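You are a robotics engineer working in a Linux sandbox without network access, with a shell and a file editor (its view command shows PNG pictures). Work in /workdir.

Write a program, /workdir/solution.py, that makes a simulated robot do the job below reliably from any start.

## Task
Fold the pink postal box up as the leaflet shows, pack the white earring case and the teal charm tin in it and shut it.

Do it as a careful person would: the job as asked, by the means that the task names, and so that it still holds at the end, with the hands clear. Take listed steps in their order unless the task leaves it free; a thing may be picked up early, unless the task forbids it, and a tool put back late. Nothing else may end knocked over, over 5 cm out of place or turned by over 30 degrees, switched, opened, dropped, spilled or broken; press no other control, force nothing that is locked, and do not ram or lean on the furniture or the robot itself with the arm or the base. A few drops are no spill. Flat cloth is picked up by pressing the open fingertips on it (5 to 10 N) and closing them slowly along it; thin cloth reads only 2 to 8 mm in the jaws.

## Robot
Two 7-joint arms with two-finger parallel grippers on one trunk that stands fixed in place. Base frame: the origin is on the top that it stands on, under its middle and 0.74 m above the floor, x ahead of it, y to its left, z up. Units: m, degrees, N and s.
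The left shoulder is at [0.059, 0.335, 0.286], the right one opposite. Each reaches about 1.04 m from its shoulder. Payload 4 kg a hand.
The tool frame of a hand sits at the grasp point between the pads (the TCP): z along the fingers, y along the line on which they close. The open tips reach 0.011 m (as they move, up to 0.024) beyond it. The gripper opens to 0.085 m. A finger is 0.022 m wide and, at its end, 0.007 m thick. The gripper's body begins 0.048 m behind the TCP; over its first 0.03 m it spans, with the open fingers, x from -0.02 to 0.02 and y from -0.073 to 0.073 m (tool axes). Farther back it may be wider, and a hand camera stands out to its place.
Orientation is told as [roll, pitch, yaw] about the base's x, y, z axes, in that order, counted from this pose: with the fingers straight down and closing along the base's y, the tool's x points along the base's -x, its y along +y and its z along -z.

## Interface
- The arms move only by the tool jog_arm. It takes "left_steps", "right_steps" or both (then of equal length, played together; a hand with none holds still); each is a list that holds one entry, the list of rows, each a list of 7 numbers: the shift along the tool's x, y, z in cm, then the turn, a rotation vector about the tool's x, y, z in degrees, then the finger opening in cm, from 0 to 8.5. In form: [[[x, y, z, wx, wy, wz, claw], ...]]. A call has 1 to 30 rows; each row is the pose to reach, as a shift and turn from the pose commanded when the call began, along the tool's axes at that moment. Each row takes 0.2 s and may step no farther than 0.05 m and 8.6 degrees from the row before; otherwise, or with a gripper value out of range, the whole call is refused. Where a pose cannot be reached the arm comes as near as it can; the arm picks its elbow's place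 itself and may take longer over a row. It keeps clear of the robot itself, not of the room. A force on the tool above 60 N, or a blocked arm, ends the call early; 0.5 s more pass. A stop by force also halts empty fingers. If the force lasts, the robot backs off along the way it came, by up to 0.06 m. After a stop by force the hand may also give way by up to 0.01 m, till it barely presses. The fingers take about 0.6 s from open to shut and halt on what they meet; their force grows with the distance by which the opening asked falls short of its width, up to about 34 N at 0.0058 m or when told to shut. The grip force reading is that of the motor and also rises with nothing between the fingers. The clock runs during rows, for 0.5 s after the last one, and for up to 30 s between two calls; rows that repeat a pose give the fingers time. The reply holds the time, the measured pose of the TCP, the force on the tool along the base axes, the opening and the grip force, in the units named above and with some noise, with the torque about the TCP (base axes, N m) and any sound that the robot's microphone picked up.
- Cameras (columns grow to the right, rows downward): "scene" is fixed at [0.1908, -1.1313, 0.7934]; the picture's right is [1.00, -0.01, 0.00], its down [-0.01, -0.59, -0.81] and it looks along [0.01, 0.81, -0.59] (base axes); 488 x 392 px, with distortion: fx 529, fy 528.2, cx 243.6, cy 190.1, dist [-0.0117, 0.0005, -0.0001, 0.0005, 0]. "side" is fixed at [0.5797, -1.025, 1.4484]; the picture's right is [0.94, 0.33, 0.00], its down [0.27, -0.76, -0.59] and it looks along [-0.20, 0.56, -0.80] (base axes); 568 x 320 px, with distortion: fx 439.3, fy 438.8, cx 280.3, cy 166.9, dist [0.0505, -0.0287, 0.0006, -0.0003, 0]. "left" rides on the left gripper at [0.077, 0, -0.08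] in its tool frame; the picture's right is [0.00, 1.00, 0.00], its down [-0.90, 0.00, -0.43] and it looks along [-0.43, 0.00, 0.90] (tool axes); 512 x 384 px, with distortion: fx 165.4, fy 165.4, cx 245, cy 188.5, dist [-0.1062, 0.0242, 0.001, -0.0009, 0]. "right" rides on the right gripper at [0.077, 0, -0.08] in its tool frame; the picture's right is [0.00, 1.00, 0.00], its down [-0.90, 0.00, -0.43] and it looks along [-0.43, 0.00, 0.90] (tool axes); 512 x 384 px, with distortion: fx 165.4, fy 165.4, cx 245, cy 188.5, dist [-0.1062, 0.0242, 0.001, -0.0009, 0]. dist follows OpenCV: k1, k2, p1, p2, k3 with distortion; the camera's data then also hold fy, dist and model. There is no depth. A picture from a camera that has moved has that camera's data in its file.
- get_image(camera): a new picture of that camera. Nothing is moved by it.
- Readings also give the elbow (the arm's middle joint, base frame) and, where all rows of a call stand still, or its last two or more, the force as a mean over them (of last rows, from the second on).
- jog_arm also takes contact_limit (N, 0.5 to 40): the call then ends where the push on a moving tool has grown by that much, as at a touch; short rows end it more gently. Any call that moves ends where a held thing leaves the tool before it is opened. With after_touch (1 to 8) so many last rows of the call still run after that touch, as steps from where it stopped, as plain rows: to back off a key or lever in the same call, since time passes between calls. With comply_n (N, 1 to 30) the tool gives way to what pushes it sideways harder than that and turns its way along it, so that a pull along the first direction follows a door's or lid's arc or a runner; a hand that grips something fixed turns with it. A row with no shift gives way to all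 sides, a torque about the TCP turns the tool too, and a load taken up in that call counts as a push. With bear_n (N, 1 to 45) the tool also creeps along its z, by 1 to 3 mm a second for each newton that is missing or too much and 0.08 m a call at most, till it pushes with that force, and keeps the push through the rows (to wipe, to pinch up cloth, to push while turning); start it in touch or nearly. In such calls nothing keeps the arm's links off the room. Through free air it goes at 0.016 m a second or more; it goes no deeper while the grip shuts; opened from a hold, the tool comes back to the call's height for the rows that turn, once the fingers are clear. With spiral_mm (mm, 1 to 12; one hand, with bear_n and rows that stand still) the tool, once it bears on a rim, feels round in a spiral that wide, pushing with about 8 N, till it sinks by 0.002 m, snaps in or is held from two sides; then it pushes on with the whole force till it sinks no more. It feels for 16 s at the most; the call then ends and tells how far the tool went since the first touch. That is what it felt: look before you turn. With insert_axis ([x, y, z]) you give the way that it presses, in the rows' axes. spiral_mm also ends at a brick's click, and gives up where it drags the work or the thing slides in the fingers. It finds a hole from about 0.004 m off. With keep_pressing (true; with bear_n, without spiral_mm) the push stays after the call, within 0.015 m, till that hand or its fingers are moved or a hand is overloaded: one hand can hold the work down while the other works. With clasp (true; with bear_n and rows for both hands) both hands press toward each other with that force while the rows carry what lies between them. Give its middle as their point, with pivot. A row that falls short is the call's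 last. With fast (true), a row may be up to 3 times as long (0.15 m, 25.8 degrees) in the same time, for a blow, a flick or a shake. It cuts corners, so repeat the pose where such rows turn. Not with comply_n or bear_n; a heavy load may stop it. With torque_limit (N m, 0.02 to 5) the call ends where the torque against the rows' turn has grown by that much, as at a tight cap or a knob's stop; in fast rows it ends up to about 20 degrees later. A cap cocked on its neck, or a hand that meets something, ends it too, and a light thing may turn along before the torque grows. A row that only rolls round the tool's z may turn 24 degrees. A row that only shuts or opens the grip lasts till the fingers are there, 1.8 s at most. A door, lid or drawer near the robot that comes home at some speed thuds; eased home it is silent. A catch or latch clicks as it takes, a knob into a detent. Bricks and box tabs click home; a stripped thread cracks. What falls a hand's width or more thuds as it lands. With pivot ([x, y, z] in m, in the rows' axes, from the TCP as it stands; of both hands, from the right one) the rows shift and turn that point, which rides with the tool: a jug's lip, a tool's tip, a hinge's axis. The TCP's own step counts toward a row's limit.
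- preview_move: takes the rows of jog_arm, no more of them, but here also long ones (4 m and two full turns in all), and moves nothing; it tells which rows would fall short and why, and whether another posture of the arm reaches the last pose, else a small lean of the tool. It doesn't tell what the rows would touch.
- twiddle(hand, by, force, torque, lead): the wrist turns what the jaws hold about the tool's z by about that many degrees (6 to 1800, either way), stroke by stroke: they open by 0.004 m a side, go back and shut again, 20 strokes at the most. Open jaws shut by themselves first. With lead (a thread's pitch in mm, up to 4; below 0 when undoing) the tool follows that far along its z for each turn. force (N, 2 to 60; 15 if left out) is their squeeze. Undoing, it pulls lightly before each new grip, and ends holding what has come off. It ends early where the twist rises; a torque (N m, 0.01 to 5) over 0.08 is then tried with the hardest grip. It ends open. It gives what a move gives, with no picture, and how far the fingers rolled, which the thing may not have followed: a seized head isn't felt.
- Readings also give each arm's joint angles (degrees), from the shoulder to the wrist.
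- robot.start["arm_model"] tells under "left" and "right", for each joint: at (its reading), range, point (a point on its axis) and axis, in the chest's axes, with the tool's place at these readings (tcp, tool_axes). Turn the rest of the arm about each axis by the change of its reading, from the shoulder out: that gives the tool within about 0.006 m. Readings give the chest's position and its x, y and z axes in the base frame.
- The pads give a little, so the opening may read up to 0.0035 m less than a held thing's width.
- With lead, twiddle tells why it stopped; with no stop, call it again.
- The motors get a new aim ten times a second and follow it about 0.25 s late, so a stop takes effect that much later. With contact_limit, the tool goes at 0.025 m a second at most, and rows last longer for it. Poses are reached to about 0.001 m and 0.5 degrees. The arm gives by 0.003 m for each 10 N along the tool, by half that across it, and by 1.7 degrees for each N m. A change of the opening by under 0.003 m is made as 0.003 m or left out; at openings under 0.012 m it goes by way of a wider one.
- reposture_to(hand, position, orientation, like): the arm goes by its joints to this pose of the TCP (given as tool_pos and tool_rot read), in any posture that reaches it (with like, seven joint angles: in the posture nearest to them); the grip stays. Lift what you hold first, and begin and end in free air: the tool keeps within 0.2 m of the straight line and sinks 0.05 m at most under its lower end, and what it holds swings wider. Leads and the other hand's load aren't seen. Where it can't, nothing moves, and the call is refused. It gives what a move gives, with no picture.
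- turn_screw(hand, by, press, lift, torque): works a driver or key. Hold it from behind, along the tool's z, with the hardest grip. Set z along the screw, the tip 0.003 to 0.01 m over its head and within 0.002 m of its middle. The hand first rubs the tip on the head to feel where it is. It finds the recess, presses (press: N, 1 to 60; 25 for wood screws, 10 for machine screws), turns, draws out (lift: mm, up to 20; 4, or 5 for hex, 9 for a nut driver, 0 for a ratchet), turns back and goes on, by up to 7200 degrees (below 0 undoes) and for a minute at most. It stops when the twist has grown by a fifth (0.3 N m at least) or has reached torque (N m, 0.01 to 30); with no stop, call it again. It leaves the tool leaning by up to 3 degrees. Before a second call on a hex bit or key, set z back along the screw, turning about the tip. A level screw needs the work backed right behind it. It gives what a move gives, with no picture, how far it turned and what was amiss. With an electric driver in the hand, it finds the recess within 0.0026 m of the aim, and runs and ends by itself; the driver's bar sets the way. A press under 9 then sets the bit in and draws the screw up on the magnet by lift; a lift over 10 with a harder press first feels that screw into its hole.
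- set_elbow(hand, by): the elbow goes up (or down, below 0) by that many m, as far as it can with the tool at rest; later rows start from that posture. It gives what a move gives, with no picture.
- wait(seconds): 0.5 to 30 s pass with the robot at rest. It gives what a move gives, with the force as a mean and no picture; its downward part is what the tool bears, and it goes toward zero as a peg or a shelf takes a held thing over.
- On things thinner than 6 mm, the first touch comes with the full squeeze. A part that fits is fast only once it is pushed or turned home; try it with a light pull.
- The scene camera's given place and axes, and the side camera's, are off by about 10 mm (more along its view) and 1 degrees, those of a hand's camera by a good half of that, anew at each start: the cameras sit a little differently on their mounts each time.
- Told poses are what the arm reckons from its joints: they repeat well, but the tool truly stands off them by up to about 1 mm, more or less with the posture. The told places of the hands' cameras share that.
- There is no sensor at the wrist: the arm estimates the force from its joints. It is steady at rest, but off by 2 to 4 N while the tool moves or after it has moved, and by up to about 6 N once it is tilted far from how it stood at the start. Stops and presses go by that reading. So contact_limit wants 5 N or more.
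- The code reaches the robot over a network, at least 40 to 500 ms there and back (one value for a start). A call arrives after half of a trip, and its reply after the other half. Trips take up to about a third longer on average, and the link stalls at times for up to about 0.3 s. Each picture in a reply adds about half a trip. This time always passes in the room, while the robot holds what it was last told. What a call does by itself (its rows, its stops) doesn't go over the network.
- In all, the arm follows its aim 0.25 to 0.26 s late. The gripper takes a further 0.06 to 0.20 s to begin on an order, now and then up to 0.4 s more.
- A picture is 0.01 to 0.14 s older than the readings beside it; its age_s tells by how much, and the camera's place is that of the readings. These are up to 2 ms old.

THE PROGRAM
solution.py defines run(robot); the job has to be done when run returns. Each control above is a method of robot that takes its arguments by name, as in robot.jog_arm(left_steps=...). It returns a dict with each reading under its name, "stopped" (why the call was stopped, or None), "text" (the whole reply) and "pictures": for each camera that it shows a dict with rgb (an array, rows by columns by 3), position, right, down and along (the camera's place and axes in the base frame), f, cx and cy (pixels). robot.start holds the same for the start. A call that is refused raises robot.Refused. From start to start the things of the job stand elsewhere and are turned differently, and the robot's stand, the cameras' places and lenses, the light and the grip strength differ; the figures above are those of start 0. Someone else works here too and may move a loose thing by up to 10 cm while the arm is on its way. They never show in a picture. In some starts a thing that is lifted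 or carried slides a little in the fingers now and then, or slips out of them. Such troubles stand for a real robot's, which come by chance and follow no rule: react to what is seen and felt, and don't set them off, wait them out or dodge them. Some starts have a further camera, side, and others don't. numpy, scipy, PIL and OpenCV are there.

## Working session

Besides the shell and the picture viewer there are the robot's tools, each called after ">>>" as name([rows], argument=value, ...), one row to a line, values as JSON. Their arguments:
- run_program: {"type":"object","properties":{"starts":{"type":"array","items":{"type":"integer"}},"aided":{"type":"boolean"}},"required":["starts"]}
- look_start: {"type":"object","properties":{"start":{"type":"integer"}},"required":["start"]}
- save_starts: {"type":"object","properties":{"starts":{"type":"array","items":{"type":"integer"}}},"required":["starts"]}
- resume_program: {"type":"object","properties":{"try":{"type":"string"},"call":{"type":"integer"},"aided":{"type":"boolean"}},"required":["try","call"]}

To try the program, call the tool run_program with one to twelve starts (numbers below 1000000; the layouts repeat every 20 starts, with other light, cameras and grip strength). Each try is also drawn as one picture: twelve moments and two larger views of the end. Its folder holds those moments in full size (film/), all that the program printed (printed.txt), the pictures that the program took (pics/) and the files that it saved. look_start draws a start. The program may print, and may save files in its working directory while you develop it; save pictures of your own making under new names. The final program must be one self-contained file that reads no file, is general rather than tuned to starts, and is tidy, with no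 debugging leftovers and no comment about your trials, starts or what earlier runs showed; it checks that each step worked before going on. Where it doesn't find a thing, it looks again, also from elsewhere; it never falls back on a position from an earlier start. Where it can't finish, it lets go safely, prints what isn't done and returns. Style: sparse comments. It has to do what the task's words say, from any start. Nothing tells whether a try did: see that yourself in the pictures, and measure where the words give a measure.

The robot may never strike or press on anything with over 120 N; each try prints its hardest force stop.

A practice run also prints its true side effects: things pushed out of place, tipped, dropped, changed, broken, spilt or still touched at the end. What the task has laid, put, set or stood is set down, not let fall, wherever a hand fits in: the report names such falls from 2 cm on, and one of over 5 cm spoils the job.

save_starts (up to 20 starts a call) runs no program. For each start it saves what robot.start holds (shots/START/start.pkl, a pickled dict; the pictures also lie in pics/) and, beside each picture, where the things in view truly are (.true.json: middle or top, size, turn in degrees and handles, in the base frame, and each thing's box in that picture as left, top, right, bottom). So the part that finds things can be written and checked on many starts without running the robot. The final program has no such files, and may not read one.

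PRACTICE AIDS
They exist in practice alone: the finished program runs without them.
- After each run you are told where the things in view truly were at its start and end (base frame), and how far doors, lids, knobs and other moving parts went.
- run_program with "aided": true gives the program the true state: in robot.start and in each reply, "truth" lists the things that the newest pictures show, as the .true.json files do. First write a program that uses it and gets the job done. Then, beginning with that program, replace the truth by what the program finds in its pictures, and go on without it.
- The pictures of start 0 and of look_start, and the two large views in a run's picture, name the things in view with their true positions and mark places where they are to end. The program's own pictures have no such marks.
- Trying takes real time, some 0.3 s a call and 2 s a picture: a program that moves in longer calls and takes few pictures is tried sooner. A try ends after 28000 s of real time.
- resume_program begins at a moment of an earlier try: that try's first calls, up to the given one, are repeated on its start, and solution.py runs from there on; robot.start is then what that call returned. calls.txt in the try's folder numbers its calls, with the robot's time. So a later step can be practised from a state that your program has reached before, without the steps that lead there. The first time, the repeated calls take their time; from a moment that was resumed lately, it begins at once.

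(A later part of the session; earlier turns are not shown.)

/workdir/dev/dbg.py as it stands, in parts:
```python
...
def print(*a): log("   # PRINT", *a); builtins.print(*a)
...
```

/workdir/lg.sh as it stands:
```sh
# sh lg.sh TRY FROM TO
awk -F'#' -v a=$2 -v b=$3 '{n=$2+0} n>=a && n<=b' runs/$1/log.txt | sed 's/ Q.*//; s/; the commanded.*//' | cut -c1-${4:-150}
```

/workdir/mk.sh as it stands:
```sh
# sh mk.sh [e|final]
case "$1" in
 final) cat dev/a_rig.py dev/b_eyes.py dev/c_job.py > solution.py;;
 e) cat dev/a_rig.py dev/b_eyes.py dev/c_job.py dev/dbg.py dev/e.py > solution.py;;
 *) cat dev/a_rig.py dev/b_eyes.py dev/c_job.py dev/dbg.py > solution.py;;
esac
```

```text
truly, at the start (base frame, m): pink postal box middle [0.216, -0.129, 0.002], turned 31.0 degrees; white earring case middle [0.417, 0.024, 0.017], turned -149.0 degrees; pink postal box inside top [0.215, -0.127, 0.003], turned 31.0 degrees; teal charm tin middle [0.373, 0.1, 0.017], turned -149.0 degrees; order board middle [0.394, 0.063, 0.006], turned -149.0 degrees; pink postal box right back ear middle [0.259, 0.005, 0.002], turned to 0.0 degrees (shut 90.0, open 0.0); pink postal box inner wall middle [0.293, -0.257, 0.002], turned to -0.0 degrees (shut 90.0, open 0.0); pink postal box right front ear middle [0.355, -0.152, 0.002], turned to -0.0 degrees (shut 90.0, open 0.0); pink postal box right side middle [0.307, -0.073, 0.002], turned to -0.0 degrees (shut 90.0, open 0.0); pink postal box wall top middle [0.279, -0.232, 0.002], turned to -0.0 degrees (shut 90.0, open 0.0); pink postal box right lid wing middle [0.203, 0.077, 0.002], turned to 0.0 degrees (shut 90.0, open 0.0); pink postal box front wall middle [0.264, -0.208, 0.002], turned to -0.0 degrees (shut 90.0, open 0.0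); pink postal box back wall middle [0.168, -0.05, 0.002], turned to -0.0 degrees (shut 90.0, open 0.0)
truly, at the end (base frame, m): pink postal box middle [0.248, -0.103, 0.002], turned -113.0 degrees; white earring case middle [0.237, -0.135, 0.012], turned -22.0 degrees; pink postal box inside top [0.25, -0.104, 0.003], turned -113.0 degrees; teal charm tin middle [0.261, -0.073, 0.012], turned -22.0 degrees; pink postal box left lid wing middle [0.282, -0.033, 0.033], turned to 88.8 degrees (shut 90.0, open 0.0); pink postal box left side middle [0.28, -0.028, 0.027], turned to 89.6 degrees (shut 90.0, open 0.0); pink postal box lid middle [0.255, -0.106, 0.052], turned to 92.9 degrees (shut 90.0, open 0.0); pink postal box wall top middle [0.19, -0.079, 0.053], turned to 81.8 degrees (shut 90.0, open 0.0); pink postal box left front ear middle [0.21, -0.031, 0.027], turned to 89.6 degrees (shut 90.0, open 0.0); pink postal box left back ear middle [0.327, -0.078, 0.027], turned to 89.4 degrees (shut 90.0, open 0.0); pink postal box lid flap middle [0.197, -0.082, 0.031], turned to 86.8 degrees (shut 90.0, open 0.0); pink postal box inner wall middle [0.193, -0.08, 0.028], turned to 97.3 degrees (shut 90.0, open 0.0); pink postal box front wall middle [0.187, -0.078, 0.027], turned to 89.5 degrees (shut 90.0, open 0.0); pink postal box back wall middle [0.311, -0.129, 0.027], turned to 87.5 degrees (shut 90.0, open 0.0); pink postal box right front ear middle [0.17, -0.127, 0.027], turned to 89.6 degrees (shut 90.0, open 0.0); pink postal box right back ear middle [0.287, -0.177, 0.027], turned to 89.4 degrees (shut 90.0, open 0.0)
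truly, parts that move: pink postal box right back ear turns from 90 (shut) to 0 (open) degrees: 0 at the start, -24.3 to 151.9 on the way, 89.4 at the end; pink postal box inner wall turns from 90 (shut) to 0 (open) degrees: -0 at the start, -0 to 108.2 on the way, 97.3 at the end; pink postal box right front ear turns from 90 (shut) to 0 (open) degrees: -0 at the start, -24.3 to 144.7 on the way, 89.6 at the end; pink postal box right side turns from 90 (shut) to 0 (open) degrees: -0 at the start, -0 to 144.9 on the way, 89.6 at the end; pink postal box wall top turns from 90 (shut) to 0 (open) degrees: -0 at the start, -0 to 97.4 on the way, 81.8 at the end; pink postal box right lid wing turns from 90 (shut) to 0 (open) degrees: 0 at the start, 0 to 152.1 on the way, 89.5 at the end; pink postal box front wall turns from 90 (shut) to 0 (open) degrees: -0 at the start, -0 to 91.5 on the way, 89.5 at the end; pink postal box back wall turns from 90 (shut) to 0 (open) degrees: -0 at the start, -0.1 to 90.5 on the way, 87.5 at the end
The box is folded, packed and shut.

start 312: the program ran to its end; ended at 806 s after 434 calls; force stops 0; side effects: none; picture: runs/069_start312/film.png
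truly, at the start (base frame, m): pink postal box middle [0.213, 0.051, 0.002], turned 87.0 degrees; white earring case middle [0.225, 0.277, 0.017], turned 68.0 degrees; pink postal box inside top [0.211, 0.051, 0.003], turned 87.0 degrees; teal charm tin middle [0.306, 0.243, 0.017], turned 68.0 degrees; pink postal box inner wall middle [0.362, 0.044, 0.002], turned to -0.0 degrees (shut 90.0, open 0.0); pink postal box wall top middle [0.334, 0.046, 0.002], turned to -0.0 degrees (shut 90.0, open 0.0); pink postal box front wall middle [0.305, 0.047, 0.002], turned to -0.0 degrees (shut 90.0, open 0.0); pink postal box left front ear middle [0.3, -0.06, 0.002], turned to -0.0 degrees (shut 90.0, open 0.0); pink postal box right front ear middle [0.31, 0.154, 0.002], turned to -0.0 degrees (shut 90.0, open 0.0); pink postal box left side middle [0.208, -0.056, 0.002], turned to -0.0 degrees (shut 90.0, open 0.0); pink postal box right side middle [0.218, 0.158, 0.002], turned to -0.0 degrees (shut 90.0, open 0.0); pink postal box back wall middle [0.121, 0.055, 0.002], turned to -0.0 degrees (shut 90.0, open 0.0); pink postal box left back ear middle [0.116, -0.052, 0.002], turned to 0.0 degrees (shut 90.0, open 0.0); order board middle [0.267, 0.26, 0.006], turned 68.0 degrees; pink postal box right back ear middle [0.126, 0.162, 0.002], turned to 0.0 degrees (shut 90.0, open 0.0); pink postal box lid middle [0.034, 0.059, 0.002], turned to -0.0 degrees (shut 90.0, open 0.0)
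truly, at the end (base frame, m): pink postal box middle [0.244, -0.101, 0.002], turned -111.0 degrees; white earring case middle [0.233, -0.132, 0.012], turned 160.0 degrees; pink postal box inside top [0.245, -0.102, 0.003], turned -111.0 degrees; teal charm tin middle [0.256, -0.07, 0.012], turned 165.0 degrees; pink postal box left lid wing middle [0.274, -0.03, 0.03], turned to 89.5 degrees (shut 90.0, open 0.0); pink postal box left side middle [0.272, -0.025, 0.027], turned to 89.8 degrees (shut 90.0, open 0.0); pink postal box lid middle [0.249, -0.103, 0.049], turned to 93.3 degrees (shut 90.0, open 0.0); pink postal box wall top middle [0.184, -0.079, 0.053], turned to 82.5 degrees (shut 90.0, open 0.0); pink postal box left front ear middle [0.203, -0.03, 0.027], turned to 89.6 degrees (shut 90.0, open 0.0); pink postal box left back ear middle [0.322, -0.074, 0.027], turned to 89.6 degrees (shut 90.0, open 0.0); order board middle [0.271, 0.258, 0.006], turned 67.0 degrees; pink postal box inner wall middle [0.188, -0.08, 0.028], turned to 96.6 degrees (shut 90.0, open 0.0); pink postal box lid flap middle [0.191, -0.081, 0.025], turned to 86.8 degrees (shut 90.0, open 0.0); pink postal box front wall middle [0.181, -0.078, 0.027], turned to 89.5 degrees (shut 90.0, open 0.0); pink postal box back wall middle [0.306, -0.125, 0.027], turned to 89.8 degrees (shut 90.0, open 0.0); pink postal box right front ear middle [0.166, -0.128, 0.027], turned to 89.6 degrees (shut 90.0, open 0.0)
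truly, parts that move: pink postal box inner wall turns from 90 (shut) to 0 (open) degrees: -0 at the start, -0 to 108.8 on the way, 96.6 at the end; pink postal box wall top turns from 90 (shut) to 0 (open) degrees: -0 at the start, -0 to 97.5 on the way, 82.5 at the end; pink postal box front wall turns from 90 (shut) to 0 (open) degrees: -0 at the start, -0 to 91.1 on the way, 89.5 at the end; pink postal box left front ear turns from 90 (shut) to 0 (open) degrees: -0 at the start, -27.9 to 146.1 on the way, 89.6 at the end; pink postal box right front ear turns from 90 (shut) to 0 (open) degrees: -0 at the start, -27.7 to 146.1 on the way, 89.6 at the end; pink postal box left side turns from 90 (shut) to 0 (open) degrees: -0 at the start, -0 to 146.6 on the way, 89.8 at the end; pink postal box right side turns from 90 (shut) to 0 (open) degrees: -0 at the start, -0 to 146.1 on the way, 89.6 at the end; pink postal box back wall turns from 90 (shut) to 0 (open) degrees: -0 at the start, -0.2 to 90.5 on the way, 89.8 at the end
The box is folded, packed and shut.

start 316: the program ran to its end; ended at 948 s after 475 calls; force stops 0; side effects: none; picture: runs/069_start316/film.png
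truly, at the start (base frame, m): pink postal box middle [0.161, -0.151, 0.002], turned 36.0 degrees; white earring case middle [0.329, -0.013, 0.017], turned 119.0 degrees; pink postal box inside top [0.16, -0.15, 0.003], turned 36.0 degrees; teal charm tin middle [0.406, 0.03, 0.017], turned 119.0 degrees; order board middle [0.369, 0.009, 0.006], turned 119.0 degrees; pink postal box inner wall middle [0.248, -0.272, 0.002], turned to -0.0 degrees (shut 90.0, open 0.0); pink postal box wall top middle [0.232, -0.249, 0.002], turned to -0.0 degrees (shut 90.0, open 0.0); pink postal box right side middle [0.248, -0.088, 0.002], turned to -0.0 degrees (shut 90.0, open 0.0); pink postal box right front ear middle [0.302, -0.163, 0.002], turned to -0.0 degrees (shut 90.0, open 0.0); pink postal box right back ear middle [0.194, -0.014, 0.002], turned to 0.0 degrees (shut 90.0, open 0.0)
truly, at the end (base frame, m): pink postal box middle [0.16, -0.154, 0.002], turned -112.0 degrees; white earring case middle [0.149, -0.186, 0.012], turned -22.0 degrees; pink postal box inside top [0.162, -0.154, 0.003], turned -112.0 degrees; teal charm tin middle [0.173, -0.125, 0.012], turned -20.0 degrees; pink postal box left back ear middle [0.239, -0.128, 0.027], turned to 89.5 degrees (shut 90.0, open 0.0); pink postal box left lid wing middle [0.194, -0.084, 0.03], turned to 88.0 degrees (shut 90.0, open 0.0); pink postal box left side middle [0.191, -0.078, 0.027], turned to 89.8 degrees (shut 90.0, open 0.0); pink postal box lid middle [0.167, -0.156, 0.049], turned to 95.4 degrees (shut 90.0, open 0.0); pink postal box back wall middle [0.223, -0.179, 0.027], turned to 87.7 degrees (shut 90.0, open 0.0); pink postal box left front ear middle [0.121, -0.081, 0.027], turned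 to 89.6 degrees (shut 90.0, open 0.0); order board middle [0.369, 0.008, 0.006], turned 118.0 degrees; pink postal box wall top middle [0.102, -0.13, 0.053], turned to 82.5 degrees (shut 90.0, open 0.0); pink postal box right back ear middle [0.2, -0.227, 0.027], turned to 89.5 degrees (shut 90.0, open 0.0); pink postal box inner wall middle [0.105, -0.131, 0.028], turned to 96.7 degrees (shut 90.0, open 0.0); pink postal box lid flap middle [0.109, -0.133, 0.025], turned to 84.4 degrees (shut 90.0, open 0.0); pink postal box front wall middle [0.098, -0.129, 0.027], turned to 89.5 degrees (shut 90.0, open 0.0)
truly, parts that move: pink postal box inner wall turns from 90 (shut) to 0 (open) degrees: -0 at the start, -0 to 100.3 on the way, 96.7 at the end; pink postal box wall top turns from 90 (shut) to 0 (open) degrees: -0 at the start, -0 to 97.2 on the way, 82.5 at the end; pink postal box right side turns from 90 (shut) to 0 (open) degrees: -0 at the start, -0 to 146.2 on the way, 89.8 at the end; pink postal box right front ear turns from 90 (shut) to 0 (open) degrees: -0 at the start, -27.9 to 145.6 on the way, 89.6 at the end; pink postal box right back ear turns from 90 (shut) to 0 (open) degrees: 0 at the start, -27.9 to 152.1 on the way, 89.5 at the end; pink postal box front wall turns from 90 (shut) to 0 (open) degrees: -0 at the start, -0.1 to 91.2 on the way, 89.5 at the end; pink postal box left front ear turns from 90 (shut) to 0 (open) degrees: -0 at the start, -25.8 to 144.6 on the way, 89.6 at the end; pink postal box right lid wing turns from 90 (shut) to 0 (open) degrees: 0 at the start, 0 to 152.3 on the way, 89.2 at the end
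Interrupted: stopped in row 2 (left hand): the force on the tool changed by as much as was asked; the commanded pose now lies on the row's line, as far along as the tool got
The box is folded, packed and shut.

start 300: the program ran to its end; ended at 927 s after 441 calls; force stops 0; side effects: none; picture: runs/069_start300/film.png
truly, at the start (base frame, m): pink postal box middle [0.287, -0.189, 0.002], turned 54.0 degrees; white earring case middle [0.37, 0.164, 0.017], turned -55.0 degrees; pink postal box inside top [0.286, -0.188, 0.003], turned 54.0 degrees; teal charm tin middle [0.298, 0.114, 0.017], turned -55.0 degrees; pink postal box right front ear middle [0.425, -0.156, 0.002], turned to -0.0 degrees (shut 90.0, open 0.0); pink postal box inner wall middle [0.409, -0.276, 0.002], turned to -0.0 degrees (shut 90.0, open 0.0); pink postal box wall top middle [0.386, -0.26, 0.002], turned to -0.0 degrees (shut 90.0, open 0.0); pink postal box front wall middle [0.362, -0.243, 0.002], turned to -0.0 degrees (shut 90.0, open 0.0); pink postal box right side middle [0.35, -0.102, 0.002], turned to -0.0 degrees (shut 90.0, open 0.0); order board middle [0.333, 0.138, 0.006], turned -55.0 degrees; pink postal box left front ear middle [0.3, -0.33, 0.002], turned to -0.0 degrees (shut 90.0, open 0.0); pink postal box right back ear middle [0.275, -0.049, 0.002], turned to 0.0 degrees (shut 90.0, open 0.0); pink postal box left side middle [0.225, -0.276, 0.002], turned to -0.0 degrees (shut 90.0, open 0.0); pink postal box back wall middle [0.212, -0.135, 0.002], turned to -0.0 degrees (shut 90.0, open 0.0); pink postal box right lid wing middle [0.195, -0.005, 0.002], turned to 0.0 degrees (shut 90.0, open 0.0); pink postal box left back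 ear middle [0.15, -0.223, 0.002], turned to 0.0 degrees (shut 90.0, open 0.0)
truly, at the end (base frame, m): pink postal box middle [0.246, -0.102, 0.002], turned -112.0 degrees; white earring case middle [0.234, -0.136, 0.012], turned 159.0 degrees; pink postal box inside top [0.248, -0.102, 0.003], turned -112.0 degrees; teal charm tin middle [0.259, -0.074, 0.012], turned 164.0 degrees; pink postal box left lid wing middle [0.279, -0.031, 0.03], turned to 88.5 degrees (shut 90.0, open 0.0); pink postal box left side middle [0.277, -0.026, 0.027], turned to 89.7 degrees (shut 90.0, open 0.0); pink postal box lid middle [0.251, -0.104, 0.049], turned to 93.3 degrees (shut 90.0, open 0.0); pink postal box wall top middle [0.188, -0.077, 0.053], turned to 82.0 degrees (shut 90.0, open 0.0); pink postal box left front ear middle [0.208, -0.029, 0.027], turned to 89.6 degrees (shut 90.0, open 0.0); pink postal box left back ear middle [0.325, -0.076, 0.027], turned to 89.6 degrees (shut 90.0, open 0.0); pink postal box inner wall middle [0.191, -0.079, 0.028], turned to 97.1 degrees (shut 90.0, open 0.0); pink postal box lid flap middle [0.195, -0.08, 0.025], turned to 86.7 degrees (shut 90.0, open 0.0); pink postal box front wall middle [0.185, -0.076, 0.027], turned to 89.5 degrees (shut 90.0, open 0.0); pink postal box back wall middle [0.308, -0.127, 0.027], turned to 89.6 degrees (shut 90.0, open 0.0); order board middle [0.333, 0.137, 0.006], turned -55.0 degrees; pink postal box right front ear middle [0.168, -0.126, 0.027], turned to 89.6 degrees (shut 90.0, open 0.0)
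truly, parts that move: pink postal box right front ear turns from 90 (shut) to 0 (open) degrees: -0 at the start, -26.8 to 144.5 on the way, 89.6 at the end; pink postal box inner wall turns from 90 (shut) to 0 (open) degrees: -0 at the start, -0 to 110.6 on the way, 97.1 at the end; pink postal box wall top turns from 90 (shut) to 0 (open) degrees: -0 at the start, -0 to 97.3 on the way, 82 at the end; pink postal box front wall turns from 90 (shut) to 0 (open) degrees: -0 at the start, -0 to 91.6 on the way, 89.5 at the end; pink postal box right side turns from 90 (shut) to 0 (open) degrees: -0 at the start, -0 to 145.8 on the way, 89.6 at the end; pink postal box left front ear turns from 90 (shut) to 0 (open) degrees: -0 at the start, -27.9 to 143.1 on the way, 89.6 at the end; pink postal box right back ear turns from 90 (shut) to 0 (open) degrees: 0 at the start, -26.8 to 151.8 on the way, 89.6 at the end; pink postal box left side turns from 90 (shut) to 0 (open) degrees: -0 at the start, -0 to 146.6 on the way, 89.7 at the end
The box is folded, packed and shut.
```

```bash
cd /workdir && cp solution.py keep/solution_069.py; ls runs/069_start303 runs/069_start303/film; awk '{printf "%s:%s:%s ", $1,$2,substr($4,1,3)}' runs/069_start303/calls.txt | cut -c2000-3900; echo; awk '$1>330 && $1<420{printf "%s:%s:%s ", $1,$2,substr($4,1,3)}' runs/069_start316/calls.txt;echo; awk '$1>25 && $1<90{printf "%s:%s:%s ", $1,$2,substr($4,1,3)}' runs/069_start316/calls.txt; cat res.py; cat dev/e.py; sh mk.sh
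```

```text
runs/069_start303:
calls.txt
film
film.png
pics
printed.txt
solution.py

runs/069_start303/film:
00_0s.png
01_28s.png
02_51s.png
03_76s.png
04_100s.png
05_128s.png
06_166s.png
07_208s.png
08_263s.png
09_332s.png
10_412s.png
11_504s.png
:289.4:jog 157:295.4:jog 158:298.2:jog 159:301.4:jog 160:305.0:wai 161:306.8:jog 162:307.6:jog 163:309.2:jog 164:310.2:jog 165:313.7:jog 166:314.9:set 167:317.5:jog 168:318.8:set 169:319.9:wai 170:320.0:get 171:320.1:get 172:324.3:jog 173:327.3:jog 174:332.1:jog 175:333.7:jog 176:339.3:jog 177:341.9:jog 178:343.7:jog 179:344.6:jog 180:346.9:jog 181:347.7:jog 182:348.7:jog 183:349.7:jog 184:350.7:jog 185:352.9:jog 186:354.3:jog 187:355.5:jog 188:356.7:jog 189:357.9:set 190:359.3:jog 191:362.7:jog 192:365.3:jog 193:366.4:wai 194:366.5:get 195:366.6:get 196:370.8:jog 197:373.8:jog 198:379.4:jog 199:380.9:jog 200:383.3:jog 201:386.8:jog 202:387.6:jog 203:389.4:jog 204:390.4:jog 205:391.9:jog 206:393.4:jog 207:394.4:jog 208:395.4:jog 209:397.8:jog 210:399.2:jog 211:400.4:jog 212:401.6:jog 213:403.1:set 214:404.5:jog 215:407.9:jog 216:410.5:jog 217:411.6:wai 218:411.7:get 219:411.9:get 220:416.0:jog 221:419.1:jog 222:424.8:jog 223:426.4:jog 224:428.8:jog 225:431.4:jog 226:433.2:jog 227:434.2:jog 228:435.3:jog 229:436.8:jog 230:437.8:jog 231:438.8:jog 232:441.1:jog 233:442.5:jog 234:443.7:jog 235:444.9:jog 236:446.3:set 237:447.8:jog 238:451.3:jog 239:453.9:jog 240:455.0:wai 241:455.1:get 242:455.3:get 243:459.4:jog 244:463.2:jog 245:468.7:jog 246:470.4:jog 247:472.8:jog 248:475.4:jog 249:477.1:jog 250:478.1:jog 251:479.7:jog 252:482.2:jog 253:483.7:jog 254:484.7:jog 255:487.1:jog 256:488.5:jog 257:489.7:jog 258:490.9:jog 259:492.5:set 260:494.6:jog 261:498.1:jog 262:500.7:jog 263:501.8:wai 264:501.8:get 265:502.0:get 266:503.6:jog 

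331:695.5:jog 332:697.0:set 333:698.4:set 334:701.8:jog 335:703.5:jog 336:704.6:jog 337:707.3:jog 338:709.9:jog 339:713.2:jog 340:714.9:wai 341:716.6:jog 342:717.5:jog 343:718.8:jog 344:720.3:jog 345:723.9:jog 346:726.6:jog 347:727.8:wai 348:728.0:get 349:728.4:get 350:732.7:jog 351:734.0:set 352:737.5:jog 353:738.8:jog 354:741.1:jog 355:743.8:jog 356:745.0:jog 357:746.9:jog 358:748.6:jog 359:752.1:jog 360:753.3:wai 361:753.5:get 362:753.8:get 363:754.9:jog 364:756.2:wai 365:756.4:get 366:756.7:get 367:758.3:jog 368:761.8:jog 369:763.0:wai 370:763.2:get 371:763.5:get 372:765.2:jog 373:766.1:jog 374:767.3:wai 375:767.5:get 376:767.8:get 377:770.3:jog 378:771.5:wai 379:771.7:get 380:773.3:jog 381:775.7:jog 382:777.9:jog 383:779.1:jog 384:782.6:jog 385:784.7:jog 386:788.0:jog 387:789.3:jog 388:790.8:jog 389:793.0:jog 390:794.4:jog 391:796.3:rep 392:800.5:jog 393:801.7:wai 394:801.9:get 395:802.3:get 396:804.2:jog 397:807.7:jog 398:808.9:wai 399:809.1:get 400:809.5:get 401:812.8:jog 402:814.2:set 403:815.4:wai 404:815.6:get 405:817.0:jog 406:819.3:jog 407:821.4:jog 408:822.5:jog 409:826.0:jog 410:827.7:jog 411:830.8:jog 412:832.1:jog 413:833.4:jog 414:835.4:jog 415:838.9:jog 416:840.1:wai 417:840.3:get 418:840.7:get 419:846.3:jog 
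26:42.7:get 27:43.0:get 28:44.5:jog 29:47.7:jog 30:48.9:wai 31:49.1:get 32:49.4:get 33:51.1:jog 34:52.4:jog 35:53.6:wai 36:53.8:get 37:54.1:get 38:56.8:jog 39:59.4:jog 40:60.9:jog 41:67.4:jog 42:69.3:jog 43:70.8:jog 44:72.9:jog 45:74.1:wai 46:74.3:get 47:74.6:get 48:78.1:jog 49:80.0:jog 50:83.3:jog 51:84.6:jog 52:89.1:jog 53:90.5:jog 54:92.7:jog 55:96.2:jog 56:97.5:wai 57:97.7:get 58:98.0:get 59:101.7:jog 60:105.1:jog 61:106.4:jog 62:109.1:jog 63:110.4:jog 64:112.0:jog 65:115.6:jog 66:116.8:wai 67:117.0:get 68:117.3:get 69:121.1:jog 70:122.2:jog 71:125.5:jog 72:126.8:jog 73:131.3:jog 74:132.7:jog 75:134.2:jog 76:137.8:jog 77:138.9:jog 78:140.1:wai 79:140.3:get 80:140.6:get 81:144.5:jog 82:147.8:jog 83:149.2:jog 84:151.9:jog 85:153.2:jog 86:154.8:jog 87:158.4:jog 88:159.6:wai 89:159.8:get """python3 res.py TRY STEP -> dev/e.py that resumes with that step"""
import sys,re,glob,pickle,numpy as np,os
d='runs/'+sys.argv[1]; L=open(d+'/log.txt').read(); m=pickle.load(open(sorted(glob.glob(d+'/look*.pkl'))[-1],'rb'))['mounts']
b=eval(re.search(r'LOOK.*?(\(.*?\))',L)[1]); t=list(eval(re.search(r'FIND tray.*?(\(.*?\))',L)[1])); f=np.degrees(np.arctan2(330-t[1],60-t[0]))%360; t[2]=round(f+(t[2]-f+90)%180-90)
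open('dev/e.py','w').write(f'\ndef run(robot):\n    S, J = resumed(robot, {[m[h].round(2).tolist() for h in ("left","right")]}, {b}, {tuple(t)}); A = J.arms\n    go_on(J, "{sys.argv[2]}")\n')
os.system('sh mk.sh e')

def run(robot):
    S, J = resumed(robot, [[6.45, -2.39, -3.48, 0.32, -0.08, 0.13], [-3.59, 4.15, 7.96, -0.41, 0.09, -0.09]], (266, -161, 101), (297, 141, 183)); A = J.arms
    h = "right"; box = J.box; x = -10; arms = A
    def roll(angle, lean, wall=88):
        top = np.array([x, -HALF_DEPTH - WALL * cos(wall), CARD / 2 + WALL * sin(wall)])
        gap = np.interp(angle, (-30, 30, 90), (14, 6, 2))
        tip = top + rot(X, -0.62 * angle) @ [0, 0, 6.8] + rot(X, -angle) @ [0, -gap, 32]
        w = (tip[1] + 70) / cos(lean)
        return box.hand(tip, 180, (0, -lean), w if w > 18 else 0, Y)
    first = roll(-62, 34, 28)
    J.begin(h, shifted(first, -30 * box.R[:, 1]), J.holder("left", 28, 50, 180, 15), 25, 115)
    arms.move({h: [first, roll(-40, 38, 48), roll(-15, 42, 68), roll(5, 42, 82), roll(25, 42)]}, step=10)
    way = [roll(*at) for at in zip(range(45, 151, 15), (42, 40, 37, 34, 30, 24, 17, 9))]
    for p in way[:4]: arms.move({h: p}, step=6)
    arms.wait(3)
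    arms.move({h: way[2::-1] + [roll(25, 42)]}, step=10)
    for p in way: arms.move({h: p}, step=6)
```

>>> run_program(starts=[303,316], aided=true)

```text
start 303: the program ran to its end; ended at 511 s after 265 calls; force stops 0; side effects: pb board was pushed out of place; picture: runs/070_start303/film.png
truly, at the start (base frame, m): pink postal box middle [0.303, -0.097, 0.002], turned 107.0 degrees; white earring case middle [0.273, 0.176, 0.017], turned -78.0 degrees; pink postal box inside top [0.301, -0.097, 0.003], turned 107.0 degrees; teal charm tin middle [0.187, 0.158, 0.017], turned -78.0 degrees; pink postal box inner wall middle [0.445, -0.052, 0.002], turned to -0.0 degrees (shut 90.0, open 0.0); pink postal box wall top middle [0.418, -0.061, 0.002], turned to -0.0 degrees (shut 90.0, open 0.0); pink postal box front wall middle [0.391, -0.069, 0.002], turned to -0.0 degrees (shut 90.0, open 0.0); pink postal box left front ear middle [0.423, -0.171, 0.002], turned to -0.0 degrees (shut 90.0, open 0.0); pink postal box right front ear middle [0.359, 0.033, 0.002], turned to -0.0 degrees (shut 90.0, open 0.0); pink postal box left side middle [0.334, -0.199, 0.002], turned to -0.0 degrees (shut 90.0, open 0.0); pink postal box right side middle [0.271, 0.005, 0.002], turned to -0.0 degrees (shut 90.0, open 0.0); pink postal box back wall middle [0.214, -0.124, 0.002], turned to -0.0 degrees (shut 90.0, open 0.0); pink postal box left back ear middle [0.247, -0.226, 0.002], turned to 0.0 degrees (shut 90.0, open 0.0); pink postal box right back ear middle [0.183, -0.022, 0.002], turned to 0.0 degrees (shut 90.0, open 0.0); order board middle [0.229, 0.167, 0.006], turned -78.0 degrees
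truly, at the end (base frame, m): pink postal box middle [0.302, -0.006, 0.002], turned 90.0 degrees; white earring case middle [0.334, 0.239, 0.017], turned -90.0 degrees; pink postal box inside top [0.3, -0.006, 0.003], turned 90.0 degrees; teal charm tin middle [0.246, 0.238, 0.017], turned -90.0 degrees; pink postal box left side middle [0.302, -0.089, 0.027], turned to 86.7 degrees (shut 90.0, open 0.0); pink postal box right side middle [0.302, 0.077, 0.027], turned to 86.5 degrees (shut 90.0, open 0.0); pink postal box left front ear middle [0.368, -0.06, 0.029], turned to 84.5 degrees (shut 90.0, open 0.0); pink postal box right front ear middle [0.368, 0.048, 0.029], turned to 84.4 degrees (shut 90.0, open 0.0); pink postal box right back ear middle [0.211, 0.082, 0.027], turned to -11.6 degrees (shut 90.0, open 0.0); pink postal box left back ear middle [0.211, -0.096, 0.027], turned to -12.6 degrees (shut 90.0, open 0.0); pink postal box inner wall middle [0.379, -0.006, 0.058], turned to 72.2 degrees (shut 90.0, open 0.0); pink postal box wall top middle [0.402, -0.006, 0.044], turned to 32.3 degrees (shut 90.0, open 0.0); order board middle [0.289, 0.239, 0.006], turned -90.0 degrees; pink postal box front wall middle [0.385, -0.006, 0.021], turned to 50.3 degrees (shut 90.0, open 0.0); pink postal box back wall middle [0.21, -0.007, 0.002], turned to 0.2 degrees (shut 90.0, open 0.0); pink postal box right lid wing middle [0.12, 0.089, 0.002], turned to 0.0 degrees (shut 90.0, open 0.0)
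truly, parts that move: pink postal box inner wall turns from 90 (shut) to 0 (open) degrees: -0 at the start, -0 to 122.8 on the way, 72.2 at the end; pink postal box wall top turns from 90 (shut) to 0 (open) degrees: -0 at the start, -0 to 58.7 on the way, 32.3 at the end; pink postal box front wall turns from 90 (shut) to 0 (open) degrees: -0 at the start, -0 to 91.6 on the way, 50.3 at the end; pink postal box left front ear turns from 90 (shut) to 0 (open) degrees: -0 at the start, -27.8 to 144.9 on the way, 84.5 at the end; pink postal box right front ear turns from 90 (shut) to 0 (open) degrees: -0 at the start, -26.8 to 145.2 on the way, 84.4 at the end; pink postal box left side turns from 90 (shut) to 0 (open) degrees: -0 at the start, -0 to 146.2 on the way, 86.7 at the end; pink postal box right side turns from 90 (shut) to 0 (open) degrees: -0 at the start, -0 to 145.8 on the way, 86.5 at the end; pink postal box back wall turns from 90 (shut) to 0 (open) degrees: -0 at the start, -0 to 1 on the way, 0.2 at the end
Gave up, as it did not work in 4 attempts. Not done: fold and lock the front wall; fold the back ears and the back wall; fold the lid's wings and flap; pack the case and the tin; shut the lid; put the tray back and check the lid.

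start 316: the program ran to its end; ended at 1079 s after 572 calls; force stops 0; side effects: none; picture: runs/070_start316/film.png
truly, at the start (base frame, m): pink postal box middle [0.161, -0.151, 0.002], turned 36.0 degrees; white earring case middle [0.329, -0.013, 0.017], turned 119.0 degrees; pink postal box inside top [0.16, -0.15, 0.003], turned 36.0 degrees; teal charm tin middle [0.406, 0.03, 0.017], turned 119.0 degrees; order board middle [0.369, 0.009, 0.006], turned 119.0 degrees; pink postal box inner wall middle [0.248, -0.272, 0.002], turned to -0.0 degrees (shut 90.0, open 0.0); pink postal box wall top middle [0.232, -0.249, 0.002], turned to -0.0 degrees (shut 90.0, open 0.0); pink postal box right side middle [0.248, -0.088, 0.002], turned to -0.0 degrees (shut 90.0, open 0.0); pink postal box right front ear middle [0.302, -0.163, 0.002], turned to -0.0 degrees (shut 90.0, open 0.0); pink postal box right back ear middle [0.194, -0.014, 0.002], turned to 0.0 degrees (shut 90.0, open 0.0)
truly, at the end (base frame, m): pink postal box middle [0.159, -0.153, 0.002], turned -113.0 degrees; white earring case middle [0.146, -0.187, 0.012], turned -112.0 degrees; pink postal box inside top [0.161, -0.154, 0.003], turned -113.0 degrees; teal charm tin middle [0.171, -0.125, 0.012], turned -20.0 degrees; pink postal box left back ear middle [0.238, -0.129, 0.027], turned to 89.6 degrees (shut 90.0, open 0.0); pink postal box left lid wing middle [0.192, -0.083, 0.03], turned to 88.7 degrees (shut 90.0, open 0.0); pink postal box left side middle [0.19, -0.078, 0.027], turned to 89.6 degrees (shut 90.0, open 0.0); pink postal box lid middle [0.164, -0.155, 0.049], turned to 93.3 degrees (shut 90.0, open 0.0); pink postal box back wall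 middle [0.221, -0.179, 0.027], turned to 89.7 degrees (shut 90.0, open 0.0); pink postal box left front ear middle [0.121, -0.081, 0.027], turned to 89.6 degrees (shut 90.0, open 0.0); order board middle [0.37, 0.009, 0.006], turned 118.0 degrees; pink postal box wall top middle [0.1, -0.129, 0.053], turned to 82.5 degrees (shut 90.0, open 0.0); pink postal box right back ear middle [0.197, -0.227, 0.027], turned to 89.6 degrees (shut 90.0, open 0.0); pink postal box inner wall middle [0.104, -0.13, 0.028], turned to 96.7 degrees (shut 90.0, open 0.0); pink postal box lid flap middle [0.107, -0.132, 0.025], turned to 86.8 degrees (shut 90.0, open 0.0); pink postal box front wall middle [0.097, -0.128, 0.027], turned to 89.5 degrees (shut 90.0, open 0.0)
truly, parts that move: pink postal box inner wall turns from 90 (shut) to 0 (open) degrees: -0 at the start, -0 to 109.8 on the way, 96.7 at the end; pink postal box wall top turns from 90 (shut) to 0 (open) degrees: -0 at the start, -0 to 97.4 on the way, 82.5 at the end; pink postal box right side turns from 90 (shut) to 0 (open) degrees: -0 at the start, -0 to 146.1 on the way, 89.6 at the end; pink postal box right front ear turns from 90 (shut) to 0 (open) degrees: -0 at the start, -27.7 to 143.4 on the way, 89.6 at the end; pink postal box right back ear turns from 90 (shut) to 0 (open) degrees: 0 at the start, -27.7 to 153.3 on the way, 89.6 at the end; pink postal box front wall turns from 90 (shut) to 0 (open) degrees: -0 at the start, -0 to 91.1 on the way, 89.5 at the end; pink postal box left front ear turns from 90 (shut) to 0 (open) degrees: -0 at the start, -26.9 to 146.4 on the way, 89.6 at the end; pink postal box right lid wing turns from 90 (shut) to 0 (open) degrees: 0 at the start, 0 to 150 on the way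, 88.2 at the end
Interrupted: stopped in row 7 (left hand): the held thing left the tool; the commanded pose is now the measured one
Interrupted: the earring case is no longer where it was
Interrupted: the earring case is no longer where it was
Interrupted: the earring case is no longer where it was
Interrupted: the earring case is no longer where it was
The box is folded, packed and shut.
```

```bash
cd /workdir; grep -n "LOOK" runs/070_start303/log.txt | tail -7 | cut -c1-170; sh lg.sh 070_start303 168 218 | grep -E "=|LOOK"; echo; for d in runs/06[4-8]_* runs/070_*; do echo -n "${d:14} "; grep -h "front:.*/" $d/log.txt | tail -n +1 | grep -o "err [^ ]*" | head -1 | tr '\n' ' '; grep -h -m2 "roll_front+\(14\|20\)" $d/log.txt | grep -o "\(iw\|wt\)=[0-9]*" | tr '\n' ' '; echo; done
```

```text
51:#132 LOOK t=240  a0.80 (301,-3,91) err 0.9,0.6,-0.4 e++:0/-12 e+-:87/83 e-+:0/-13 e--:0/-13
58:#146 LOOK t=269  a0.85 (301,-3,91) err 1.2,0.4,-0.3 e++:0/-12 e-+:0/-13 e--:89/83
71:#168 LOOK t=316  a0.83 (300,-4,91) err 0.7,0.6,-0.3 front:41/41 e++:0/-12 e-+:0/-13
86:#191 LOOK t=364  a0.84 (301,-4,91) err 0.8,0.1,-0.4 front:43/50 top:73/29 inner:29/69 e++:0/-12 e-+:0/-13
103:#215 LOOK t=411  a0.83 (302,-5,90) err 0.3,-0.2,-0.3 front:42/50 top:72/30 inner:33/72 e++:0/-12 e+-:91/84 e-+:0/-13
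120:#240 LOOK t=462  a0.86 (303,-5,90) err 0.4,0.1,-0.3 front:44/50 top:64/32 inner:42/72 e++:0/-12 e+-:92/84 e-+:0/-13
137:#264 LOOK t=509  a0.87 (303,-6,90) err 0.7,0.2,-0.3 front:45/50 top:64/32 inner:43/72 e++:0/-12 e+-:93/84 e-+:0/-13 e--:91/84
#168 LOOK t=316  a0.83 (300,-4,91) err 0.7,0.6,-0.3 front:41/41 e++:0/-12 e-+:0/-13
#173 roll_front+14 fw=92 iw=13 lfe=100 rfe=100 rs=82 wt=33 F-3,2,22 F0,3,2 w41.2
#174 roll_front+20 fw=88 iw=101 lfe=89 rfe=89 rs=84 wt=38 F-3,2,22 F-6,-5,23 w25.5
#175 roll_front+21 iw=107 ls=86 rs=86 wt=41 F-3,2,22 F-4,-1,4 w34.8
#176 roll_front+23 iw=116 wt=46 F-3,2,22 F1,-1,1 w22.9
#177 roll_front+23 fw=90 iw=120 F-3,2,22 F-0,-0,-0 w21.2
#178 roll_front+23 box(300,-5,2,91,0) iw=123 ls=87 rs=87 wt=51 F-3,2,22 F3,-0,2 w13.9
#179 roll_front+23 wt=57 F-3,2,22 F3,0,2 w9.3
#180 roll_front+23 iw=121 F-3,2,22 F-3,-0,3 w9.3
#181 roll_front+28 fw=52 iw=69 lfe=85 rfe=85 wt=29 F-2,1,22 F-2,0,0 w29.9
#182 roll_front+30 iw=81 wt=32 F-2,1,22 F0,1,0
#183 roll_front+31 iw=85 F-2,1,22 F-3,-4,17
#184 roll_front+32 iw=69 wt=29 F-1,-0,-1 F-0,-1,1
#191 LOOK t=364  a0.84 (301,-4,91) err 0.8,0.1,-0.4 front:43/50 top:73/29 inner:29/69 e++:0/-12 e-+:0/-13
#196 roll_front+19 fw=81 lfe=88 ls=85 rfe=88 rs=85 F-2,3,23 F1,1,-2 w60.9
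#197 roll_front+20 fw=88 iw=107 ls=87 rs=87 wt=42 F-2,3,23 F-3,0,1 w27.3
#199 roll_front+23 iw=118 F-2,3,23 F-2,-0,0 w25.2
#200 roll_front+23 box(302,-5,2,91,1) fw=90 wt=44 F-0,0,2 F0,-0,1 w22.0
#201 roll_front+23 iw=121 F-2,2,24 F5,0,2 w20.0
#202 roll_front+23 lfe=90 rfe=90 wt=52 F-2,2,24 F5,-2,2 w13.6
#203 roll_front+23 wt=57 F-2,2,23 F3,-1,1 w9.3
#205 roll_front+28 fw=52 iw=72 lfe=85 rfe=85 wt=30 F-2,2,23 F-1,-1,1 w29.9
#206 roll_front+30 fw=49 iw=83 wt=34 F-2,2,23 F-1,1,2
#208 roll_front+32 iw=72 wt=30 F-0,-1,0 F0,0,-2
#215 LOOK t=411  a0.83 (302,-5,90) err 0.3,-0.2,-0.3 front:42/50 top:72/30 inner:33/72 e++:0/-12 e+-:91/84 e-+:0/-13

101 err -0.7,-0.8,-0.2 iw=13 wt=33 iw=49 wt=97 
107 err 0.6,0.6,-0.0 iw=14 wt=33 
113 err 1.3,-0.7,-0.2 iw=14 wt=32 iw=48 wt=97 
122 err 0.7,0.2,-0.0 iw=13 wt=34 
103 err 1.6,0.3,-0.2 iw=14 wt=32 iw=52 wt=97 
109 err 0.5,0.3,-0.2 iw=14 wt=35 
111 err 0.4,1.1,0.4 iw=13 wt=36 
118 err 0.2,-1.0,0.2 iw=13 wt=34 iw=56 wt=91 
124 err -0.1,-1.2,0.2 iw=13 wt=34 
135 err 1.3,-0.3,-0.5 iw=14 wt=33 iw=49 wt=97 
105 err 0.9,-0.3,0.0 iw=14 wt=32 iw=48 wt=97 
110 err 0.9,-0.2,-0.2 iw=13 wt=34 iw=50 wt=97 
112 err 1.1,0.7,-0.0 iw=13 wt=35 iw=48 wt=97 
115 err -0.0,0.1,-0.0 iw=13 wt=35 
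126 err -0.5,-0.3,0.3 iw=13 wt=35 iw=47 wt=97 
134 err 0.7,-0.3,-0.2 iw=13 wt=34 iw=50 wt=97 
200 err 0.1,0.1,0.0 iw=13 wt=33 iw=49 wt=97 
202 err -1.8,0.1,-0.1 iw=13 wt=35 
204 err -0.1,0.4,-0.1 iw=14 wt=35 iw=52 wt=97 
207 err 0.1,-0.1,0.0 iw=13 wt=34 iw=51 wt=97 
208 err 0.4,-0.3,-0.3 iw=13 wt=34 
211 err 0.2,0.3,-0.5 iw=13 wt=35 iw=49 wt=97 
213 err -0.0,0.1,-0.2 iw=13 wt=34 
216 err -0.6,1.9,-0.6 iw=13 wt=35 
217 err -1.3,-1.1,0.2 iw=13 wt=33 iw=48 wt=97 
219 err -0.0,1.0,0.1 iw=14 wt=34 iw=48 wt=97 
201 err -0.2,-0.3,0.3 iw=13 wt=35 iw=48 wt=97 
209 err 1.0,0.6,-0.2 iw=14 wt=32 iw=51 wt=97 
210 err 1.6,0.3,-0.1 iw=14 wt=30 iw=49 wt=97 
212 err 1.0,-0.4,-0.4 iw=14 wt=34 iw=49 wt=97 
215 err 0.4,0.2,-0.2 iw=14 wt=34 iw=50 wt=97 
219 err 0.4,0.7,0.0 iw=13 wt=33 iw=48 wt=97 
303 err 0.7,0.6,-0.3 iw=13 wt=33 iw=101 wt=38 
316 err 0.5,-0.5,0.3 iw=14 wt=35 iw=49 wt=97 
```

```bash
cd /workdir && n=$(grep -n "PRINT Interrupted" runs/070_start316/log.txt | head -1| cut -d: -f1); sed -n "$((n-4)),$((n+90))p" runs/070_start316/log.txt | sed 's/ Q.*//' | grep -v "charm tin\|LOOK" | cut -c1-120 | head -52
```

```text
#371 put_in+28 case(244,239,47,90,0) F-1,-1,-3 w51.2 F-1,0,0
#372 put_in+29 case(278,31,47,-12,1) F-2,0,-2 w51.2 F-0,0,0
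   #373 put_in+31 ['stopped in row 7 (left hand): the held thing left the tool; the commanded pose is now the measured o
#373 put_in+31 case(246,-108,12,-13,0) F-1,1,-3 w44.4 F-0,0,0
   # PRINT Interrupted: stopped in row 7 (left hand): the held thing left the tool; the commanded pose is now the measur
#374 repeat+12 F-1,0,-2 w44.4 F-0,0,-0
#380 FIND earring case a0.99 (246,-109,78) err -0.2,-0.6,0.5
#385 FIND earring case a0.97 (245,-108,77) err -0.8,0.1,0.5
#393 put_in+18 F-1,0,-1 w68.0 F2,-0,-0
#394 FIND earring case a0.33 none
   # PRINT Interrupted: the earring case is no longer where it was
#395 repeat+12 F-0,-0,-1 w68.0 F2,-0,-1
#400 FIND earring case a0.99 (246,-109,78) err -0.2,-0.6,0.6
#405 FIND earring case a0.97 (245,-108,78) err -0.9,-0.3,0.8
#413 put_in+18 F-1,-2,-1 w68.8 F-2,0,0
#414 FIND earring case a0.30 none
   # PRINT Interrupted: the earring case is no longer where it was
#415 repeat+12 F0,-1,0 w68.8 F-1,0,0
#420 FIND earring case a1.00 (246,-109,77) err -0.1,-0.6,0.5
#425 FIND earring case a0.99 (245,-108,77) err -0.7,0.3,0.2
#433 put_in+18 F-2,1,-2 w68.4 F-1,0,-1
#434 FIND earring case a0.28 none
   # PRINT Interrupted: the earring case is no longer where it was
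#435 repeat+12 F-2,1,-2 w68.4 F-1,0,-1
#440 FIND earring case a1.00 (246,-108,77) err -0.1,-0.5,0.3
#445 FIND earring case a0.97 (245,-108,78) err -0.9,-0.3,0.7
#453 put_in+18 F-0,-1,-1 w68.0 F-1,1,-1
#454 FIND earring case a0.23 none
   # PRINT Interrupted: the earring case is no longer where it was
#455 repeat+12 F-1,-2,-2 w68.0 F-1,1,-1
#460 FIND earring case a1.00 (246,-109,77) err -0.2,-0.5,0.4
#465 FIND earring case a0.99 (245,-108,77) err -0.9,-0.1,0.0
#474 put_in+18 F-1,-1,-1 w68.4 F0,-0,0
#475 FIND earring case a0.93 (245,-108,77) err -1.4,-0.3,0.5
#476 put_in+22 F-0,-1,-1 w68.4 F0,-0,0
#477 put_in+23 F-0,-0,-1 w68.4 F0,-0,0
#478 put_in+24 F-0,-0,-1 w50.8 F0,-0,0
#479 put_in+28 case(246,-110,76,-13,0) F-1,-2,-2 w50.8 F0,-0,0
#480 put_in+29 case(241,-134,76,-103,1) F-1,1,-1 w50.8 F0,-0,0
#481 put_in+31 case(241,-135,72,-103,0) F0,2,-0 w50.8 F0,-0,0
#482 put_in+32 case(241,-135,12,-103,0) F-1,-2,-2 w50.8 F0,-0,0
#483 put_in+33 F-1,-2,-3 w60.0 F0,-0,0
#484 put_in+34 F-0,-1,-4 w60.0 F0,-0,0
#490 FIND earring case a0.97 (241,-135,78) err 0.1,-0.4,0.8
#498 put_in+18 F1,0,-3 w70.0 F1,-2,-1
#500 put_in+22 F-1,0,0 w70.0 F1,-2,-1
#501 put_in+23 F-1,1,-2 w70.0 F1,-2,-1
#502 put_in+24 F-1,2,-2 w54.0 F1,-2,-1
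#503 put_in+28 tin(333,239,46,90,0) F-0,0,-2 w54.0 F1,-2,-1
#505 put_in+29 tin(278,30,46,-10,0) F-1,-1,-1 w54.0 F1,-2,-1
#506 put_in+31 tin(256,-69,71,-10,0) F-1,1,0 w54.0 F0,-2,-1
#507 put_in+32 tin(255,-70,11,-10,0) F-2,-0,0 w54.0 F1,-2,-1
```

```bash
cd /workdir
python3 - <<'E'
for d in ('069_start316','067_start216'):
    L=[l.split() for l in open('/workdir/runs/'+d+'/calls.txt') if l[0].isdigit()]
    out=[];n=0
    for w in L:
        if w[3].startswith('get'):
            if n: out.append('%s(%d)'%(w[0],n))
            n=0
        elif w[3].startswith('jog'): n+=1
    print(d,' '.join(out))
E
python3 fv.py case runs/070_start316/look394.pkl runs/070_start316/look475.pkl
```

```text
069_start316 8(4) 14(2) 20(3) 26(3) 31(2) 36(2) 46(7) 57(8) 67(7) 79(9) 89(7) 100(7) 111(7) 116(2) 121(2) 127(3) 133(3) 148(11) 163(11) 175(8) 189(8) 211(16) 235(20) 252(11) 267(8) 280(8) 297(12) 313(11) 328(11) 348(14) 361(9) 365(1) 370(2) 375(2) 379(1) 394(12) 399(2) 404(1) 417(11) 440(15) 445(2) 457(9) 469(8) 474(2)
067_start216 7(4) 12(2) 20(3) 27(3) 32(2) 37(2) 47(7) 58(8) 71(9) 81(7) 86(2) 91(2) 97(3) 103(3) 118(11) 133(11) 145(8) 157(8) 180(16) 204(20) 220(11) 234(8) 246(8) 262(12) 278(11) 293(11) 314(14) 328(9) 332(1) 337(2) 342(2) 346(1) 359(11) 364(2) 368(1) 382(12) 405(15) 410(2) 422(9) 433(7) 438(2)
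runs/070_start316/look394.pkl False [ 245. -108.   77.] [ 246. -108.  -13.]
runs/070_start316/look475.pkl True [ 245. -108.   77.] [ 246. -108.  -13.]
```

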